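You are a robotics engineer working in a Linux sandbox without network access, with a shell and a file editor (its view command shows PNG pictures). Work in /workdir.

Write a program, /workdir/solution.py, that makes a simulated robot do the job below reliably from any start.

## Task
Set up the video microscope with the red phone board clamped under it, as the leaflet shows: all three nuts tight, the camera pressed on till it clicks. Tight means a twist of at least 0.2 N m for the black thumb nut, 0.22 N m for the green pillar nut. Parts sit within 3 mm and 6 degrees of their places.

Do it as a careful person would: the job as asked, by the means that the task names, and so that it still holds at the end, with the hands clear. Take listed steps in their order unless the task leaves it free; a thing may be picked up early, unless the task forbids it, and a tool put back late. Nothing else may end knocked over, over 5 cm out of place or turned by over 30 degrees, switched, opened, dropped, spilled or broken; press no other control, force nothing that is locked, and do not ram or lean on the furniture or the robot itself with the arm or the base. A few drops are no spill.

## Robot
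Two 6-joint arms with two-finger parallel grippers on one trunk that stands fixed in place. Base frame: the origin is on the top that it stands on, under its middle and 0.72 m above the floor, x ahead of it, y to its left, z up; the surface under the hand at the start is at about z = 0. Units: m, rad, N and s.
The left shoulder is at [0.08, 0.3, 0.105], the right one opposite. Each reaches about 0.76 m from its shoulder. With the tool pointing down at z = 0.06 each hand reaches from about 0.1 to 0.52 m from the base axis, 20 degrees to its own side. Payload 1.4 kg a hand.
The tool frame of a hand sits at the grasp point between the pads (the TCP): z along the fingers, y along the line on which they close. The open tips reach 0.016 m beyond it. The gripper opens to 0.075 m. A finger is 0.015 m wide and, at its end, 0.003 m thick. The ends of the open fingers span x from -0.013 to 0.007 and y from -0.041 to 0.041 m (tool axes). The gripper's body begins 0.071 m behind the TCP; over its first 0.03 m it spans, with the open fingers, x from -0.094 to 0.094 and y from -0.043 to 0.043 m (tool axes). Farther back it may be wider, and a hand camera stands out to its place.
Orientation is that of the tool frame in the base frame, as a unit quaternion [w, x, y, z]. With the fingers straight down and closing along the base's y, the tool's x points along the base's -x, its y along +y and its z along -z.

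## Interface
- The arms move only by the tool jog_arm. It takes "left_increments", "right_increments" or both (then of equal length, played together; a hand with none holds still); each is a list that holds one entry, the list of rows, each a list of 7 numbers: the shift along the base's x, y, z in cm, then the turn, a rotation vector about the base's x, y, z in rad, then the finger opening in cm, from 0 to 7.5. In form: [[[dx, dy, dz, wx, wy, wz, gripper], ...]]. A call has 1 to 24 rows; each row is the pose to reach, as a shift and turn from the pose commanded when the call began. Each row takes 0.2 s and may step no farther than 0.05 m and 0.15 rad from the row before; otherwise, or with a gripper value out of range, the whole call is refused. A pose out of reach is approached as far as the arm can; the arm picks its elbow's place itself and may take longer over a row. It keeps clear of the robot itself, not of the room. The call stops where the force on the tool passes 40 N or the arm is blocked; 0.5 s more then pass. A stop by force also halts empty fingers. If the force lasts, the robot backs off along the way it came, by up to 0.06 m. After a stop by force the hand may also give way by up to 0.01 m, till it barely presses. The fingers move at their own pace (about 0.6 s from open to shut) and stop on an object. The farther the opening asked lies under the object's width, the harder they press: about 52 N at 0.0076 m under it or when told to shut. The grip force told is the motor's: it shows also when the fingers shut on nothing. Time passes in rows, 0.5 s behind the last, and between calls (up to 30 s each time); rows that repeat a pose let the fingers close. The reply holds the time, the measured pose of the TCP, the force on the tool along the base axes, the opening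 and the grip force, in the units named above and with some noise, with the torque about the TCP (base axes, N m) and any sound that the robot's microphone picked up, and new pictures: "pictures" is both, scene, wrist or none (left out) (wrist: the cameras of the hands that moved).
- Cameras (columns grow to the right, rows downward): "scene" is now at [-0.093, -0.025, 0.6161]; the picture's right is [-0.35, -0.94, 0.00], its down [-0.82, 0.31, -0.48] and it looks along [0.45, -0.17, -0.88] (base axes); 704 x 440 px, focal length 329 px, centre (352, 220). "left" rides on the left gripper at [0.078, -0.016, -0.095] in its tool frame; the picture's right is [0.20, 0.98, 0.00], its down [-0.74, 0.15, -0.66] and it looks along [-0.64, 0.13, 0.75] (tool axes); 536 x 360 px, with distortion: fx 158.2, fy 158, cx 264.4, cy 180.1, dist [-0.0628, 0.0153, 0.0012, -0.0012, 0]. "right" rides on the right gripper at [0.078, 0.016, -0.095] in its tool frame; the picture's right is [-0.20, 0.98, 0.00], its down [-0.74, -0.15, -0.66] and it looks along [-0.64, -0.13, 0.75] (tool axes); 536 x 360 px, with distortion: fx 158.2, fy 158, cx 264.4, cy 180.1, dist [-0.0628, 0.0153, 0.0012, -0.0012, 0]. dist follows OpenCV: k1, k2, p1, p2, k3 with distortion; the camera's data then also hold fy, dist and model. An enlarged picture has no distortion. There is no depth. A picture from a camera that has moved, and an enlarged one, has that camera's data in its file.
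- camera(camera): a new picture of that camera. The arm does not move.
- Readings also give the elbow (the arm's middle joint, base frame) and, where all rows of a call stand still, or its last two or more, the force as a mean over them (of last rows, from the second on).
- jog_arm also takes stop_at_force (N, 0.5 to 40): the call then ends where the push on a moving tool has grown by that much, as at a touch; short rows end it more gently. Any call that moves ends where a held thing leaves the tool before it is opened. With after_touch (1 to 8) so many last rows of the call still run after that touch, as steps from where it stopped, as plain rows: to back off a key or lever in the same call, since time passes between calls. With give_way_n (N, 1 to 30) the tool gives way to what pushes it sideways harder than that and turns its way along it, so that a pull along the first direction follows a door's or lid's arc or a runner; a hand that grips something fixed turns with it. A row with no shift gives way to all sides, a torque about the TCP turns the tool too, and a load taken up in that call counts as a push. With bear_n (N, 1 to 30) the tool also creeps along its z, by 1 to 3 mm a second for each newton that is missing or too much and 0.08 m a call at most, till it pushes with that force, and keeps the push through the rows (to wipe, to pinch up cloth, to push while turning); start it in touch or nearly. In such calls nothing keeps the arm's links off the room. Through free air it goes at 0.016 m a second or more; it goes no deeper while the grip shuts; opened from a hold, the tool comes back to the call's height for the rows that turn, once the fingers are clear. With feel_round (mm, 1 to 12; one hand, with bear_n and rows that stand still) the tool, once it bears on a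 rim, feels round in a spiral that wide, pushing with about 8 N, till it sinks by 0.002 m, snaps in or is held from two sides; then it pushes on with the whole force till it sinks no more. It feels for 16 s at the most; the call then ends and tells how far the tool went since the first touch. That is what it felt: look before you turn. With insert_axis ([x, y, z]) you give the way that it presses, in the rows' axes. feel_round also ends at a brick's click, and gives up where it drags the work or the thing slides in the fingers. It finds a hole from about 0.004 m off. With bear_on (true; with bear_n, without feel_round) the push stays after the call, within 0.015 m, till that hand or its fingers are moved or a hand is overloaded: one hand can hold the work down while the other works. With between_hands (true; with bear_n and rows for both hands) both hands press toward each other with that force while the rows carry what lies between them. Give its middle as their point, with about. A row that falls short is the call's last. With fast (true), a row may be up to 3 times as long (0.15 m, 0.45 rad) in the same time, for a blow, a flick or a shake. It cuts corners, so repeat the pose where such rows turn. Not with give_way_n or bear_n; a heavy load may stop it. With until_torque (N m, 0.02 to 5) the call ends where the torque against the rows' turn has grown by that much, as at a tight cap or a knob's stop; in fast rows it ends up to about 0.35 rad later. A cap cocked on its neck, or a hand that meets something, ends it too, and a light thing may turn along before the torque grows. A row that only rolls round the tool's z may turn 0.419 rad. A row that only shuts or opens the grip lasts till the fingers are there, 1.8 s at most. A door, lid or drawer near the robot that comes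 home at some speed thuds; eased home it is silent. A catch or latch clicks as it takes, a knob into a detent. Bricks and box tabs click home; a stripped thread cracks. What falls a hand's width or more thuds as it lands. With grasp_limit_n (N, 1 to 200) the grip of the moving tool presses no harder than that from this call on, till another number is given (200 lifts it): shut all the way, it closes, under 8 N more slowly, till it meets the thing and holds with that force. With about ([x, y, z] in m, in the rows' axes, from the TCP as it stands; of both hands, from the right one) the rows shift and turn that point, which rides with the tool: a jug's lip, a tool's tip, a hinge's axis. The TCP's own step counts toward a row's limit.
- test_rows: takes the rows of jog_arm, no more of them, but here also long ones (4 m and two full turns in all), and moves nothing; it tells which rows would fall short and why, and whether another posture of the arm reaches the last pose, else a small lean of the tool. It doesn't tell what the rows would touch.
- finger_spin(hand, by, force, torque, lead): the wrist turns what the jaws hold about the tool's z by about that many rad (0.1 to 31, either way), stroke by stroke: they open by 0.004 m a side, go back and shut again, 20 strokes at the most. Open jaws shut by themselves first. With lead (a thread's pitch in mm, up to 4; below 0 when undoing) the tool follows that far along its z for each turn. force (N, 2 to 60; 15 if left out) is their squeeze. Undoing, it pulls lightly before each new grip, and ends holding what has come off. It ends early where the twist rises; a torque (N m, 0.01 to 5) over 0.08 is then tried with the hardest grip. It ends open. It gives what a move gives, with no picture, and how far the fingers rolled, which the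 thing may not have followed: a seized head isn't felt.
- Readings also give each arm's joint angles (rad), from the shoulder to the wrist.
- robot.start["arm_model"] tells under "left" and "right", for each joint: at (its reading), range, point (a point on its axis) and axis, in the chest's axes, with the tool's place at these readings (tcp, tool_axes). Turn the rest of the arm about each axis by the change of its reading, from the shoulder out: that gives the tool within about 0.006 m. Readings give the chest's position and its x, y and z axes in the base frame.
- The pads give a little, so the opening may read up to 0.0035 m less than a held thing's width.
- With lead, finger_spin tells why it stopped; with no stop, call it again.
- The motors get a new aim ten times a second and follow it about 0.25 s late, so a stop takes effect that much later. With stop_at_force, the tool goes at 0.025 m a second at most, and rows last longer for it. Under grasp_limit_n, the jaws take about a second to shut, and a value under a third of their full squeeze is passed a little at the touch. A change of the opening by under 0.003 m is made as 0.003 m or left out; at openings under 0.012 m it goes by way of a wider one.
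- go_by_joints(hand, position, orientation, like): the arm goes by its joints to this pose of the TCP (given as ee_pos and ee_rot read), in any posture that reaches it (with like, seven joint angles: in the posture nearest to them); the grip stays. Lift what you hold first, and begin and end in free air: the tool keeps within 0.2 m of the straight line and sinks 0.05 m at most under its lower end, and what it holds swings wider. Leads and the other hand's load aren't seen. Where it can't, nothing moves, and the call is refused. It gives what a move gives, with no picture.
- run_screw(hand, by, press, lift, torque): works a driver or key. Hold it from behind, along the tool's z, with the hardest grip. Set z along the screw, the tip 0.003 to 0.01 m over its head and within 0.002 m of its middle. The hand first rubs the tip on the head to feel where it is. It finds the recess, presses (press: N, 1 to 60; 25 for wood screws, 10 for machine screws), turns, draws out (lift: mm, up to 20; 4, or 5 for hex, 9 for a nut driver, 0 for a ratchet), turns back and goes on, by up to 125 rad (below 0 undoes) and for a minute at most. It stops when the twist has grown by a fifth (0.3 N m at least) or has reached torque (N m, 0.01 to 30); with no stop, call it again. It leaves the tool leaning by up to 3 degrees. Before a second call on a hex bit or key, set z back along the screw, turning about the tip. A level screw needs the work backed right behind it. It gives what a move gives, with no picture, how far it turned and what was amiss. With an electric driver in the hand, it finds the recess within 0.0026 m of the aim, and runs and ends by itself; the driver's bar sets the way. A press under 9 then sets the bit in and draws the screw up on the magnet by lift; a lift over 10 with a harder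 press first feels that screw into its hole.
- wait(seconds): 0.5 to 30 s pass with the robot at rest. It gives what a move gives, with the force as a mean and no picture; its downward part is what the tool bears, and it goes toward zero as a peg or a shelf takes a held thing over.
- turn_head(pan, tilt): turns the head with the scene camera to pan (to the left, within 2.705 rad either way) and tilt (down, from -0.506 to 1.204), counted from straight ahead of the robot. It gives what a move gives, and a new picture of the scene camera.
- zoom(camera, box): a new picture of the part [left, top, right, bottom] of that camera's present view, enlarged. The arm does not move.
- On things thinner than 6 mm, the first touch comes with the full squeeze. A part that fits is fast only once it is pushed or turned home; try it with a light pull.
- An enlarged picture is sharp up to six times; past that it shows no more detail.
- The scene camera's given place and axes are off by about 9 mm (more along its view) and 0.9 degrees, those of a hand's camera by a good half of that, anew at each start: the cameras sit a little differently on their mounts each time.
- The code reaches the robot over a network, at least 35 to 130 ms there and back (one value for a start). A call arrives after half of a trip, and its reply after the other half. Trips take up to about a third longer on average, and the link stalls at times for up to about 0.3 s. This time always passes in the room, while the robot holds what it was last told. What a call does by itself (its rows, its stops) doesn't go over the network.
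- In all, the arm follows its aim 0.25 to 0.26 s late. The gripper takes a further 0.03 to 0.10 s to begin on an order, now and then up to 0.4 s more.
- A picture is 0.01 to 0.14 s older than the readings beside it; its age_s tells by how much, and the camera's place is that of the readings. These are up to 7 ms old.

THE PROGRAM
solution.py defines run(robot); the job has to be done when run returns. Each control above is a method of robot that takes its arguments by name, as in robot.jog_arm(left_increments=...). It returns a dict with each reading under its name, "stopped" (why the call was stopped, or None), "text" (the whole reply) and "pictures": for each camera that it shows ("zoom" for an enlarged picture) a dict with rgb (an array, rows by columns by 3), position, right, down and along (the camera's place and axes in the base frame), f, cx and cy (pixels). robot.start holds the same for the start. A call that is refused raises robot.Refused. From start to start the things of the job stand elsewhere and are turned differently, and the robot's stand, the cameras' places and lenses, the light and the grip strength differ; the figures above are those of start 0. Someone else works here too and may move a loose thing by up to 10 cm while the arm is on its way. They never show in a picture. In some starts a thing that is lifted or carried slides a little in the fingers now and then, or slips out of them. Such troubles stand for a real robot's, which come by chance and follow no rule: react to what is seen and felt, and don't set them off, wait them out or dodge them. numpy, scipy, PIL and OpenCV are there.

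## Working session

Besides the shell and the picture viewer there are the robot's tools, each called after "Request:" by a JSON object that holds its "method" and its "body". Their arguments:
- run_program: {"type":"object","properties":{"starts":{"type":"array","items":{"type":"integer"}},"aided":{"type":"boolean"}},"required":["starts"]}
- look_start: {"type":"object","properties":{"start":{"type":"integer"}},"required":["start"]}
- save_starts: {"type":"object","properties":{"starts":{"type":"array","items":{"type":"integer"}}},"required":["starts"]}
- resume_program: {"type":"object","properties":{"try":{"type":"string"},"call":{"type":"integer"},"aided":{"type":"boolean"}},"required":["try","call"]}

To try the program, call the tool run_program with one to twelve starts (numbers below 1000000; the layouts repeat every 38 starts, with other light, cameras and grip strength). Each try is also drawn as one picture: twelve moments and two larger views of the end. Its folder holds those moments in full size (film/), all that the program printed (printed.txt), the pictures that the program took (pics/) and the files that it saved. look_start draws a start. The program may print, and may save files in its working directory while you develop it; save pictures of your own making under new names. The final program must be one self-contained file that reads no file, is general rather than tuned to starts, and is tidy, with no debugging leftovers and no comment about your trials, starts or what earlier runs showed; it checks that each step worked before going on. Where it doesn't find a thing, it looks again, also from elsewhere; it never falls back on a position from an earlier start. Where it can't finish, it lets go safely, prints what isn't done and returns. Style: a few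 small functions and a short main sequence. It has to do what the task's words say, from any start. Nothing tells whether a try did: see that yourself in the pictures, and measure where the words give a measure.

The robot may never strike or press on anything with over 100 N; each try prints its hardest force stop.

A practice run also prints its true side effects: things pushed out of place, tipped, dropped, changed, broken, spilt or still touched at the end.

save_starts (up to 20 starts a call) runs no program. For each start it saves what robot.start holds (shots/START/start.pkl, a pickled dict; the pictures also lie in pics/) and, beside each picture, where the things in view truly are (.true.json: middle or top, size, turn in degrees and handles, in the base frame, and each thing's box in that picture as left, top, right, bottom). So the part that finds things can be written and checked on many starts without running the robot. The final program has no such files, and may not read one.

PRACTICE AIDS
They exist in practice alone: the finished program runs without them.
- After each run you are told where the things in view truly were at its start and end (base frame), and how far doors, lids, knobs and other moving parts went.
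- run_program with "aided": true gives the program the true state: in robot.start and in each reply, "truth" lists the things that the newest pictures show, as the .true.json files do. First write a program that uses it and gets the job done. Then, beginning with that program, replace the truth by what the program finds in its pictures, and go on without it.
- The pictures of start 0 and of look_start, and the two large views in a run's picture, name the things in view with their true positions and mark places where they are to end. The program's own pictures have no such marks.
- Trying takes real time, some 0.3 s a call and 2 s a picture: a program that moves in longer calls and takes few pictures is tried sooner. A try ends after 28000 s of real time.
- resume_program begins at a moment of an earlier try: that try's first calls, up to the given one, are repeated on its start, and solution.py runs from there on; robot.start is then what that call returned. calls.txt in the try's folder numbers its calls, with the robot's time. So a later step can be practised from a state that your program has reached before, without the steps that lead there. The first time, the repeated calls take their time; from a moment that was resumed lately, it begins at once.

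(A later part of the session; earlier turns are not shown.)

```bash
cd /workdir; cat dev/src/25* dev/src/20*; cat dev/exp/upset.py
```

```text
# ---------------------------------------------------------------- finding things by colour and outline

def tones(rgb):
    """Colours as two ratios and a brightness, all logarithmic."""
    red, green, blue = np.moveaxis(np.log(np.asarray(rgb, np.float32) + 15), -1, 0)
    return np.stack([red - green, blue - green, np.maximum(np.maximum(red, green), blue)], -1)


def likeness(seen, expected):
    """How well tones agree, from 0 to 1; shade and shine change a colour's depth more than its hue."""
    d, depth = seen - expected, np.hypot(expected[..., 0], expected[..., 1])
    width = 0.085 + 0.07 * (expected[..., 2] < 4.35)
    deeper = dots(d[..., :2], unit(expected[..., :2])) ** 2
    hue = (dots(d[..., :2], d[..., :2]) - deeper) / (width + 0.17 * depth) ** 2
    return np.exp(-0.5 * (hue + deeper / (width + 0.36 * depth) ** 2 + (d[..., 2] / 0.5) ** 2))


def is_mat(seen):
    d = seen - tones(TABLE_COLOUR)
    return (np.hypot(d[..., 0], d[..., 1]) < 0.075) & (d[..., 2] > -0.9) & (d[..., 2] < 0.4)


TABLE_GRID = np.array([(x, y, 0.0) for x in range(-60, 760, 20) for y in range(-900, 700, 20)])


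class Survey:
    """A wide view of the table, and which of its pixels show the bare mat, the robot, or a thing already found."""

    def __init__(self, camera, view, robot_bodies):
        self.camera, self.view, self.bodies = camera, view, robot_bodies
        colours = self.lookup(view.rgb, view.project(TABLE_GRID[view.inside(view.project(TABLE_GRID))]))
        mat = TABLE_COLOUR
        for width in (0.09, 0.06, 0.04):
            alike = colours[np.hypot(*(tones(colours) - tones(mat))[:, :2].T) < width]
            mat = np.median(alike, axis=0) if len(alike) else mat
        self.rgb = cv2.transform(cv2.GaussianBlur(view.rgb, (0, 0), 1.0), np.diag(TABLE_COLOUR / mat))
        self.mat = np.concatenate([is_mat(tones(rows)) for rows in np.array_split(self.rgb, 12)])
        self.robot, self.covered = np.zeros_like(self.mat), np.zeros_like(self.mat)
        for shape, T in robot_bodies:
            for solid in shape.solids:
                self.robot |= self.outline(solid, T, 3)
        _, labels, stats, _ = cv2.connectedComponentsWithStats(np.uint8(self.robot & ~self.mat))
        self.robot &= (stats[:, cv2.CC_STAT_AREA] > 0.02 * labels.size)[labels]          # a small patch beside a link is no part of it
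        self.explained = self.robot & ~self.mat

    def outline(self, solid, T, margin):
        mask, corners = np.zeros(self.mat.shape, np.uint8), apply(T, solid.corners)
        corners = corners[(corners - self.view.T[:3, 3]) @ self.view.T[:3, 2] > 15]
        if len(corners):
            hull = cv2.convexHull(np.clip(self.view.project(corners), -20000, 20000).astype(np.int32))
            cv2.fillConvexPoly(mask, hull, 1)
            cv2.polylines(mask, [hull], True, 1, int(2 * margin * self.view.scale(corners.mean(0))) + 1)
        return mask > 0

    def explain(self, shape, T):
        for solid in shape.solids:
            mask = self.outline(solid, T, 4)
            self.covered |= mask
            self.explained[mask] |= likeness(tones(self.rgb[mask]), tones(0.85 * solid.colour)) > 0.1

    def lookup(self, image, pixels):
        at = np.clip(np.round(pixels).astype(int), 0, self.view.size - 1)
        return image[at[..., 1], at[..., 0]]

    def blots(self, shape, height):
        """Places at that height of the patches that show neither the mat nor anything known, and how well their sizes suit the shape."""
        odd = cv2.morphologyEx(np.uint8(~(self.mat | self.covered | self.robot)), cv2.MORPH_OPEN, np.ones((5, 5)))
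        _, _, stats, centres = cv2.connectedComponentsWithStats(odd)
        places = self.view.on_level(centres[1:], height)
        areas = stats[1:, cv2.CC_STAT_AREA] / np.array([self.view.scale(place) for place in places]) ** 2
        return places, np.exp(-np.log(areas / shape.radius ** 2 / 1.5) ** 2)

    def candidates(self, shape, lie, turns, most):
        """Places where the shape's colours fill the space over its footprint and the mat lies round it, the likeliest first."""
        middle, floor, cells = apply(lie, shape.middle), apply(lie, shape.corners)[:, 2].min(), int(1.3 * shape.radius / 3) + 4
        patch = np.stack(np.meshgrid(*[3.0 * np.arange(-cells, cells + 1)] * 2, [-3000]), -1).reshape(-1, 3)
        depth = cast([(shape, lie)], middle + 3000 * UP, unit(patch))[0].reshape(2 * cells + 1, -1)
        footprint = np.isfinite(depth)
        height = np.median(middle[2] - floor + 3000 - depth[footprint])
        grid = np.stack(np.meshgrid(np.arange(-80, 800, 3.0), np.arange(-950, 750, 3.0), floor), -1)[:, :, 0]
        colours = {tuple(solid.colour) for solid in shape.solids if solid.radius > 0.3 * shape.radius} - {BRIGHT}
        like, mat, sighted = np.ones(grid.shape[:2], np.float32), np.zeros(grid.shape[:2], np.float32), False
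        for share in (0.2, 0.5, 0.85) if height > 12 else (0.7,):
            pixels = self.view.project(grid + UP * share * height)
            seen, bare = tones(self.lookup(self.rgb, pixels)), self.lookup(self.mat, pixels)
            known = ~self.lookup(self.explained, pixels) & self.view.inside(pixels)
            alike = np.max([likeness(seen, tones(0.85 * np.array(colour))) for colour in colours], 0)
            like = np.where(known, np.minimum(like, ndimage.grey_closing(2 * alike * ~bare, 3)), like)
            mat, sighted = np.maximum(mat, np.where(known, bare, 0.4)), sighted | known
        away = 3 * ndimage.distance_transform_edt(~footprint) - 0.2 * height
        strength = np.zeros(like.shape)
        for turn in turns:
            inner, rim = (ndimage.rotate(mask / mask.sum(), -math.degrees(turn), reshape=False, order=1) for mask in (footprint, (away > 2) & (away < 11)))
            filled, unseen = cv2.filter2D(like * sighted, -1, inner), cv2.filter2D(np.float32(~sighted), -1, inner)
            filled += np.minimum(0.4 * unseen, filled) - 0.7 * cv2.filter2D(like * sighted, -1, rim)
            strength = np.maximum(strength, filled * np.minimum(1.6 * cv2.filter2D(mat, -1, rim), 1))
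        peaks = (strength == ndimage.maximum_filter(strength, int(shape.radius / 3) + 3)) & (strength > max(0.05, 0.3 * strength.max()))
        return grid[peaks][np.argsort(-strength[peaks])[:most]]

    def agreement(self, shape, T, shifts):
        """How much the picture looks like the shape at T, for each of these level shifts."""
        view, middle = self.view, apply(T, shape.middle)
        corners, rim = view.project(apply(T, shape.corners)), 5 * view.scale(middle)
        lo, hi = corners.min(0) - rim, corners.max(0) + rim
        step = math.sqrt(np.prod(hi - lo) / 400)
        pixels = np.stack(np.meshgrid(np.arange(lo[0], hi[0], step), np.arange(lo[1], hi[1], step)), -1)
        _, colour, owner = cast([(shape, T)], view.T[:3, 3], view.rays(pixels.reshape(-1, 2)))
        inside = (owner == 0).reshape(pixels.shape[:2])
        distance, nearest = ndimage.distance_transform_edt(~inside, return_indices=True)
        used = distance <= max(rim / step, 1)
        expected, inside = tones(colour).reshape(*inside.shape, 3)[nearest[0], nearest[1]][used], inside[used]
        at = pixels[used] + (view.project(middle + shifts) - view.project(middle))[:, None]
        like = likeness(tones(self.lookup(self.rgb, at)), expected) * ~self.lookup(self.mat, at)
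        like = np.where(self.lookup(self.explained, at) | ~view.inside(at, 0), 0.25, like)
        return like[:, inside].mean(1) - 0.7 * like[:, ~inside].mean(1)

    def find(self, thing, lie, others):
        """The best fit of a thing that lies so, turned any way, with its merit. What has fallen may lie aslant or on top of something."""
        shape, symmetry, aslant = thing.shape, thing.symmetry if abs(lie[2, 2]) > 0.7 else 1, 0.012 + 0.09 * thing.dropped
        reach = np.linspace(-1, 1, 9) * max(0.22 * shape.radius, 6)
        shifts = np.array([(x, y, 0) for x in reach for y in reach])
        turns = np.arange(0, 2 * PI / symmetry - 0.01, min(11 / shape.radius, 0.26))
        blots, suits = self.blots(shape, apply(lie, shape.middle)[2])
        guesses = []
        for place in (*self.candidates(shape, lie, turns, 5), *blots[np.argsort(-suits)[:min(3, (suits > 0.4).sum())]]):
            for turn in turns:
                T = pose(R=rz(turn)) @ lie
                T[:2, 3] += (place - apply(T, shape.middle))[:2]
                agreement = self.agreement(shape, T, shifts)
                guesses.append((agreement.max(), pose(shifts[agreement.argmax()]) @ T))
        best, tried = (0.0, None), []
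        for _, T in sorted(guesses, key=lambda guess: -guess[0]):
            if len(tried) < 6 and all(norm(gap(T, U) * (1, 1, 1, 0, 0, 30)) > 14 for U in tried):
                tried.append(T)
                T = pose(shifts[self.agreement(shape, T, shifts).argmax()]) @ T
                doubt = max(2.5, 0.04 * shape.radius)
                cov = spread((doubt, doubt, 2 + 6 * thing.dropped), (aslant, aslant, 0.07 if len(turns) > 1 else 0.001))
                fit = locate(self.view, shape, T, cov, others)
                merit = fit.score * self.agreement(shape, fit.T, np.zeros((1, 3)))[0] * (fit.count > 12)
                best = max(best, (merit, fit), key=lambda found: found[0])
        return best


# ---------------------------------------------------------------- fitting models to pictures

def told_pose(picture):
    """Where the robot says that the picture was taken from."""
    return pose(1000 * np.array(picture['position']), rot(rotvec(np.array([picture['right'], picture['down'], picture['along']]).T)))


class View:
    """An undistorted picture and the pose T of its camera."""

    def __init__(self, picture, T=None):
        self.f, self.centre = picture['f'], np.array([picture['cx'], picture['cy']]) - 0.5
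        self.told = told_pose(picture)
        self.T = self.told if T is None else T
        self.rgb, self.size = picture['rgb'], np.array(picture['rgb'].shape[1::-1])

    def project(self, points):
        v = (points - self.T[:3, 3]) @ self.T[:3, :3]
        return self.f * v[..., :2] / np.maximum(v[..., 2:], 1e-3) + self.centre

    def rays(self, pixels):
        v = (np.asarray(pixels, float) - self.centre) / self.f
        return unit(np.concatenate([v, np.ones_like(v[..., :1])], -1)) @ self.T[:3, :3].T

    def on_level(self, pixels, z):
        rays = self.rays(pixels)
        return self.T[:3, 3] + rays * (z - self.T[2, 3]) / np.minimum(rays[..., 2:], -1e-3)

    def scale(self, point):
        """Pixels per mm at that point."""
        return self.f / max((point - self.T[:3, 3]) @ self.T[:3, 2], 20.0)

    def inside(self, pixels, margin=3):
        return ((pixels > margin) & (pixels < self.size - 1 - margin)).all(-1)

    def colours(self, pixels, blur=0.7):
        """The blurred picture's colours at a table of pixels."""
        at = np.clip(pixels, 0, self.size - 1)
        lo, hi = np.maximum(at.min((0, 1)) - 3 * blur - 2, 0).astype(int), (at.max((0, 1)) + 3 * blur + 3).astype(int)
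        crop = cv2.GaussianBlur(self.rgb[lo[1]:hi[1], lo[0]:hi[0]].astype(np.float32), (0, 0), blur)
        return cv2.remap(crop, (at - lo).astype(np.float32), None, cv2.INTER_LINEAR, borderMode=cv2.BORDER_REPLICATE)


class Edges:
    """Those edge points of a shape at pose T that the view should show, and the change of colour across each."""

    def __init__(self, view, shape, T, others=(), most=420):
        eye = apply(inv(T), view.T[:3, 3])
        sight = unit(shape.points - eye)
        front1, front2 = dots(sight, shape.n1) < 0, dots(sight, shape.n2) < 0
        outline = front1 != front2
        height = shape.points @ np.round(T[2, :3])
        resting = T[2, 3] + height.min() < 9.5 and np.abs(T[2, :3]).max() > 0.9
        shadowed = resting & (height < height.min() + 0.2) & ~shape.metal
        mirroring = dots(sight + 0.35 * shape.decal, shape.decal) > 0                # a decal seen from far aside
        rows = np.flatnonzero(~shadowed & ~mirroring & (outline | (front1 & (dots(shape.n1, shape.n2) < 0.85))))
        rows = rows[view.inside(view.project(apply(T, shape.points[rows])), 4)]
        seen = view.f * np.linalg.norm(np.cross(shape.along[rows], sight[rows]), axis=1) / np.linalg.norm(shape.points[rows] - eye, axis=1)
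        reach = np.cumsum(shape.length[rows] * seen)
        rows = rows[np.diff(reach // max(3.0, reach.max(initial=0) / (2 * most)), prepend=0) > 0]
        both = shape.n1[rows] + shape.n2[rows]
        grazed = unit(np.cross(shape.along[rows], sight[rows]))
        grazed = np.where(outline[rows, None], grazed * np.sign(dots(grazed, both))[:, None], unit(both))
        rounding = shape.fillet[rows, None] * (grazed - both / (1 + dots(shape.n1[rows], shape.n2[rows]))[:, None])
        sharp = apply(T, shape.points[rows])
        pixels = view.project(sharp)
        tangent = unit(view.project(sharp + 0.1 * shape.along[rows] @ T[:3, :3].T) - pixels)
        normal = tangent[:, ::-1] * (1, -1)
        rays = view.rays(np.concatenate([pixels, pixels + 1.6 * normal, pixels - 1.6 * normal]))
        depth, colour, owner = (a.reshape(3, len(rows), *a.shape[1:]) for a in cast([(shape, T), *others], view.T[:3, 3], rays))
        distance = np.linalg.norm(sharp - view.T[:3, 3], axis=1)
        hidden = (depth[0] < distance - 0.6) | ((owner[1:] > 0) & (depth[1:] < distance - 3)).any(0)
        change = colour[1] - colour[2]
        metal = (shape.metal & outline)[rows]
        plain = metal | (np.linalg.norm(change, axis=1) > 0.16 * colour[1:].mean((0, 2)) + 8)
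        keep = ~hidden & plain & (owner[1:] == 0).any(0)
        self.view, self.rows, self.normal, self.change = view, rows[keep], normal[keep], change[keep]
        self.local, self.outward, self.metal = (shape.points[rows] + rounding)[keep], grazed[keep], metal[keep]

    def match(self, steps):
        """How far these steps of colour across the edges go the expected way; round what shines any way will do."""
        along = np.maximum(dots(steps, unit(self.change)[:, None]), 0)
        return np.where(self.metal[:, None], np.linalg.norm(steps, axis=2), along)

    def jacobian(self, T):
        """Pixels of the points, and how they shift across their edges as T is moved and as the shape swells."""
        view, points = self.view, apply(T, self.local)
        v = (points - view.T[:3, 3]) @ view.T[:3, :3]
        slope = np.c_[self.normal, -dots(self.normal, v[:, :2]) / v[:, 2]] * view.f / v[:, 2:] @ view.T[:3, :3].T
        return view.project(points), np.c_[slope, np.cross(points - T[:3, 3], slope), dots(slope @ T[:3, :3], self.outward)]

    def response(self, pixels, half, blur):
        """How much the picture looks like the expected edge at pixels (points x places x 2); may exceed 1."""
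        across = half * self.normal[:, None]
        a, b = self.view.colours(pixels + across, blur), self.view.colours(pixels - across, blur)
        return self.match(a - b) ** 2 / (np.linalg.norm(a - b, axis=2) + 1e-3) / (6 + 0.075 * (a + b).mean(2))

    def peaks(self, T, reach):
        """Offsets across each edge at which the picture has an edge like it, and their weights."""
        pixels, _ = self.jacobian(T)
        steps = np.arange(-reach, reach + 1.0)
        line = pixels[:, None] + steps[None, :, None] * self.normal[:, None]
        sideways = (self.normal[:, ::-1] * (1.5, -1.5))[:, None]
        profile = sum(np.split(self.view.colours(np.concatenate([line - sideways, line, line + sideways])), 3)) / 3
        slope = profile[:, 2:] - profile[:, :-2]
        along = self.match(slope)
        left, mid, right = along[:, :-2], along[:, 1:-1], along[:, 2:]
        strength = mid ** 2 / (np.linalg.norm(slope[:, 1:-1], axis=2) + 1e-3) / (5 + 0.1 * profile[:, 2:-2].mean(2))
        weight = np.where((mid >= left) & (mid > right), strength ** 2 / (1 + strength ** 2), 0)
        offset = steps[2:-2] + np.clip((right - left) / (2 * (2 * mid - left - right) + 1e-6), -0.5, 0.5)
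        best = np.argsort(-weight, axis=1)[:, :5]
        return pixels, np.take_along_axis(offset, best, 1), np.take_along_axis(weight, best, 1)


@dataclass
class Fit:
    T: np.ndarray
    score: float = 0.0                                      # share of the expected edges that were found
    count: int = 0                                          # edge points in sight
    middle: np.ndarray = None                               # where those lie
    info: np.ndarray = None                                 # inverse covariance from the picture
    pull: np.ndarray = None                                 # info times the move that the picture alone asks for


def search_near(view, shape, T, cov, others):
    """The best pose on a grid over what cov allows round T, and the grid's step in pixels."""
    edges = Edges(view, shape, T, others, most=45)
    if len(edges.local) < 6:
        return T, 0.0
    root = np.linalg.cholesky(cov)
    _, sizes, ways = np.linalg.svd(edges.jacobian(T)[1][:, :6] @ root / math.sqrt(len(edges.local)), full_matrices=False)
    step = 2.5
    while np.prod(2 * np.round(3.2 * sizes / step) + 1) > 4000:
        step *= 1.2
    grid = np.meshgrid(*[np.arange(-n, n + 1) * step / max(size, 1e-6) for size in sizes for n in [round(3.2 * size / step)]])
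    grid = np.stack(grid, -1).reshape(-1, 6)
    moves, points = grid @ ways @ root.T, apply(T, edges.local)[:, None]
    response = edges.response(view.project(points + moves[:, :3] + np.cross(moves[:, 3:], points - T[:3, 3])), 0.7 * step, round(step) / 2)
    best = np.argmax((response ** 2 / (1 + response ** 2)).mean(0) - 0.006 * dots(grid, grid))
    return moved(T, moves[best]), step


def refine(view, shape, T, prior, cov, others=(), reaches=(10, 5)):
    """Moves T till the shape's edges lie on those of the picture; prior and cov tell what was known before.

    The shape may swell or shrink a little, since blur and glare make things look larger or smaller.
    """
    stiffness, swell = np.pad(np.linalg.inv(cov), (0, 1)), 0.0
    for reach in reaches:
        edges = Edges(view, shape, T, others)
        if len(edges.local) < 6:
            return Fit(T)
        (_, offset, weight), J, move = edges.peaks(T, reach + 2), edges.jacobian(T)[1], np.r_[np.zeros(6), swell]
        scale = view.scale(apply(T, edges.local.mean(0)))
        noise = (0.3 ** 2 + (0.08 * scale) ** 2) * max(1, len(J) / 25)
        firmness = np.r_[np.zeros(6), 1 / (0.2 ** 2 + (0.3 / scale) ** 2)]
        for sigma in np.geomspace(max(reach / 2.5, 1.2), 0.9, 7):
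            miss = offset - (J @ move)[:, None]
            like = weight * np.exp(-0.5 * (miss / sigma) ** 2)
            share = like / (like.sum(1, keepdims=True) + 0.12) / (noise * sigma)
            info, pull = (J.T * share.sum(1)) @ J + np.diag(firmness), J.T @ (share * miss).sum(1) - firmness * move
            step = np.linalg.solve(info + stiffness, pull + stiffness @ (np.r_[gap(T, prior), 0] - move))
            move += step
        T, swell = moved(T, move[:6]), move[6]
    support = np.minimum((weight * np.exp(-0.5 * (miss / 1.3) ** 2)).max(1) / 0.6, 1)
    drop_swell = np.c_[np.eye(6), -info[:6, 6] / info[6, 6]]
    return Fit(T, float(support.mean()), len(support), apply(T, edges.local.mean(0)), drop_swell @ info[:, :6], drop_swell @ (pull - info @ step))

def locate(view, shape, T, cov, others):
    """Fits the shape to the picture, wherever cov allows it to be round T."""
    start, step = search_near(view, shape, T, cov, others)
    return refine(view, shape, start, T, cov, others, (round(2 * step) + 2, 5))


exec(MAIN1)
def truth_now(bench,part,cam='scene'):
    return [t for t in bench.robot.camera(camera=cam).get('truth',[]) if TRUTH.get(t['name'],[0])[0]==key_of(part)]
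_tell=tell_lie
def tell_lie(bench,arm,part):
    view=arm.camera.zoom(part.corners,16); nm=lambda sh: next((k for k,v in SHAPES.items() if v is sh),None) or ('fingers',round(arm.width),1.5)
    with open('lie.pkl','ab') as fo: pickle.dump(dict(call=D.calls,name=part.name,jpg=cv2.imencode('.jpg',np.clip(view.rgb,0,255).astype('u1'),[1,97])[1],f=view.f,centre=view.centre,C=view.T,T=part.T,others=[(nm(s),U) for s,U in bench.scene(part)+arm.bodies(arm.q)[:1]],truth=truth_now(bench,part,arm.hand)),fo)
    g=globals(); _l=g['locate']; out=[]
    def loc(v,s,T,*a): f=_l(v,s,T,*a); out.append(f'{np.round(T[2,:3]).astype(int)} {f.score:.2f}/{f.count}'); return f
    g['locate']=loc; before=part.T[2,:3]
    try: _tell(bench,arm,part)
    finally: g['locate']=_l
    L('LIE',part.name,before.round(1),'->',part.T[2,:3].round(1),out)
def upset(bench,part,target):
    spots=free_spots(bench,part); plans=[]
    for plan in holds(bench,part):
        up=tuple(max(DIRECTIONS[plan.headroom(DIRECTIONS)>8],key=target.dot,default=UP))
        plans.append(replace(plan,up=up,lean=max(math.acos(up[2]),0.01),cost=plan.cost/2+3*math.acos(min(target@up,1))))
    plans=[p for p in cheapest(plans)[:150] if any(setting_down(bench,[p],T).cost<np.inf for T in spots[:36])]
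    firsts=picks(bench,plans,6); ways=[]
    for T in spots[:60] if firsts else ():
        w=setting_down(bench,firsts,T); P=apply(T@w.seat_turn,part.shape.sketch); d=-(T@w.seat_turn)[:3,:3]@np.array(w.up); fall=unit((T@w.seat_turn)[:3,2]*(1,1,0))
        foot=P[P[:,2].argmin()]; P=np.array([foot+fall*s+(0,0,8) for s in np.linspace(0,2*part.shape.radius if w.lean>1.3 else 40,8)])
        room=min(bench.clutter.distance(P).min(),*(s.distance(apply(inv(U),P)).min() for s,U in bench.scene(part)+bench.robot_bodies()))
        ways.append(replace(w,cost=w.cost+max(0,60-room)/10))
    ways=cheapest(ways)
    if not ways: L('TROUBLE no upset'); return False
    bench.plan=plan=ways[0]; L('UPSET',part.name,target,plan_str(part,plan),plan.stopover[:2,3])
    fetch(bench,plan); lift(bench,plan); set_down(bench,plan); return True
def show(bench,part,tag):
    L('STATE',tag,part.name,part.found,part.middle.round(),'up',part.T[2,:3].round(2),[(np.round(1000*np.array(t['centre'])).tolist(),t['foot_top_z'],{k:v for k,v in t.items() if k not in('name','centre','foot_top_z','box','size')}) for t in truth_now(bench,part)])
    if bench.head.face(part.corners): snap(bench,f'v{D.calls:04d}_{key_of(part)}',part.corners)
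JOBS=[]
def run(robot):
    robot=Spy(robot)
    try:
        D.bench=bench=Bench(robot); add_kit(bench); parts=bench.parts; prepare(bench)
        rng=np.random.default_rng(); jobs=[JOBS[k] for k in rng.permutation(len(JOBS))]
        for k,quarters in jobs:
            part=parts[k]; size=part.shape.hi-part.shape.lo; target=(ry if size[1]>size[0]+1 else rx)(quarters*PI/2)[2]
            try:
                for _ in range(3):
                    if not part.found: find_again(bench,part); show(bench,part,'found')
                    if part.T[2,:3]@target>0.8 or quarters!=2 and abs(part.T[2,2])<0.5: break
                    try:
                        if not upset(bench,part,target): break
                    except Trouble as t: L('TROUBLE in upset',t); bench.plan and recover(bench,bench.plan)
                for _ in range(8):
                    if not part.found: find_again(bench,part); show(bench,part,'found')
                    try:
                        bench.plan=plan=way_out(bench,part)
                        if plan is None: L('TROUBLE no way'); break
                        L('=====',plan.part.name,plan_str(plan.part,plan),plan.stopover[:3,3].round(),plan.stopover[2,2].round())
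                        if part.upright:
                            bench.travel(plan.arm,plan.arm.joints(backed(part.T@plan.pick_turn@plan.approach,STANDOFF)),plan.opening); part.local=part.local@plan.pick_turn; part.origin=part.T; make_sure(bench,plan); break
                        fetch(bench,plan); lift(bench,plan); set_down(bench,plan)
                    except Trouble as t:
                        L('TROUBLE',t)
                        if bench.plan: bench.plan.part.failed.append(bench.plan); recover(bench,bench.plan)
                for a in bench.arms: bench.park(a)
                show(bench,part,'END')
            except (Trouble,Hopeless) as t: L('TROUBLE job',t); part.mapped=False
        finish(bench); L('DONE')
    except Exception: L('FAILED',traceback.format_exc()); sys.stdout.write(traceback.format_exc()[-150:])
```

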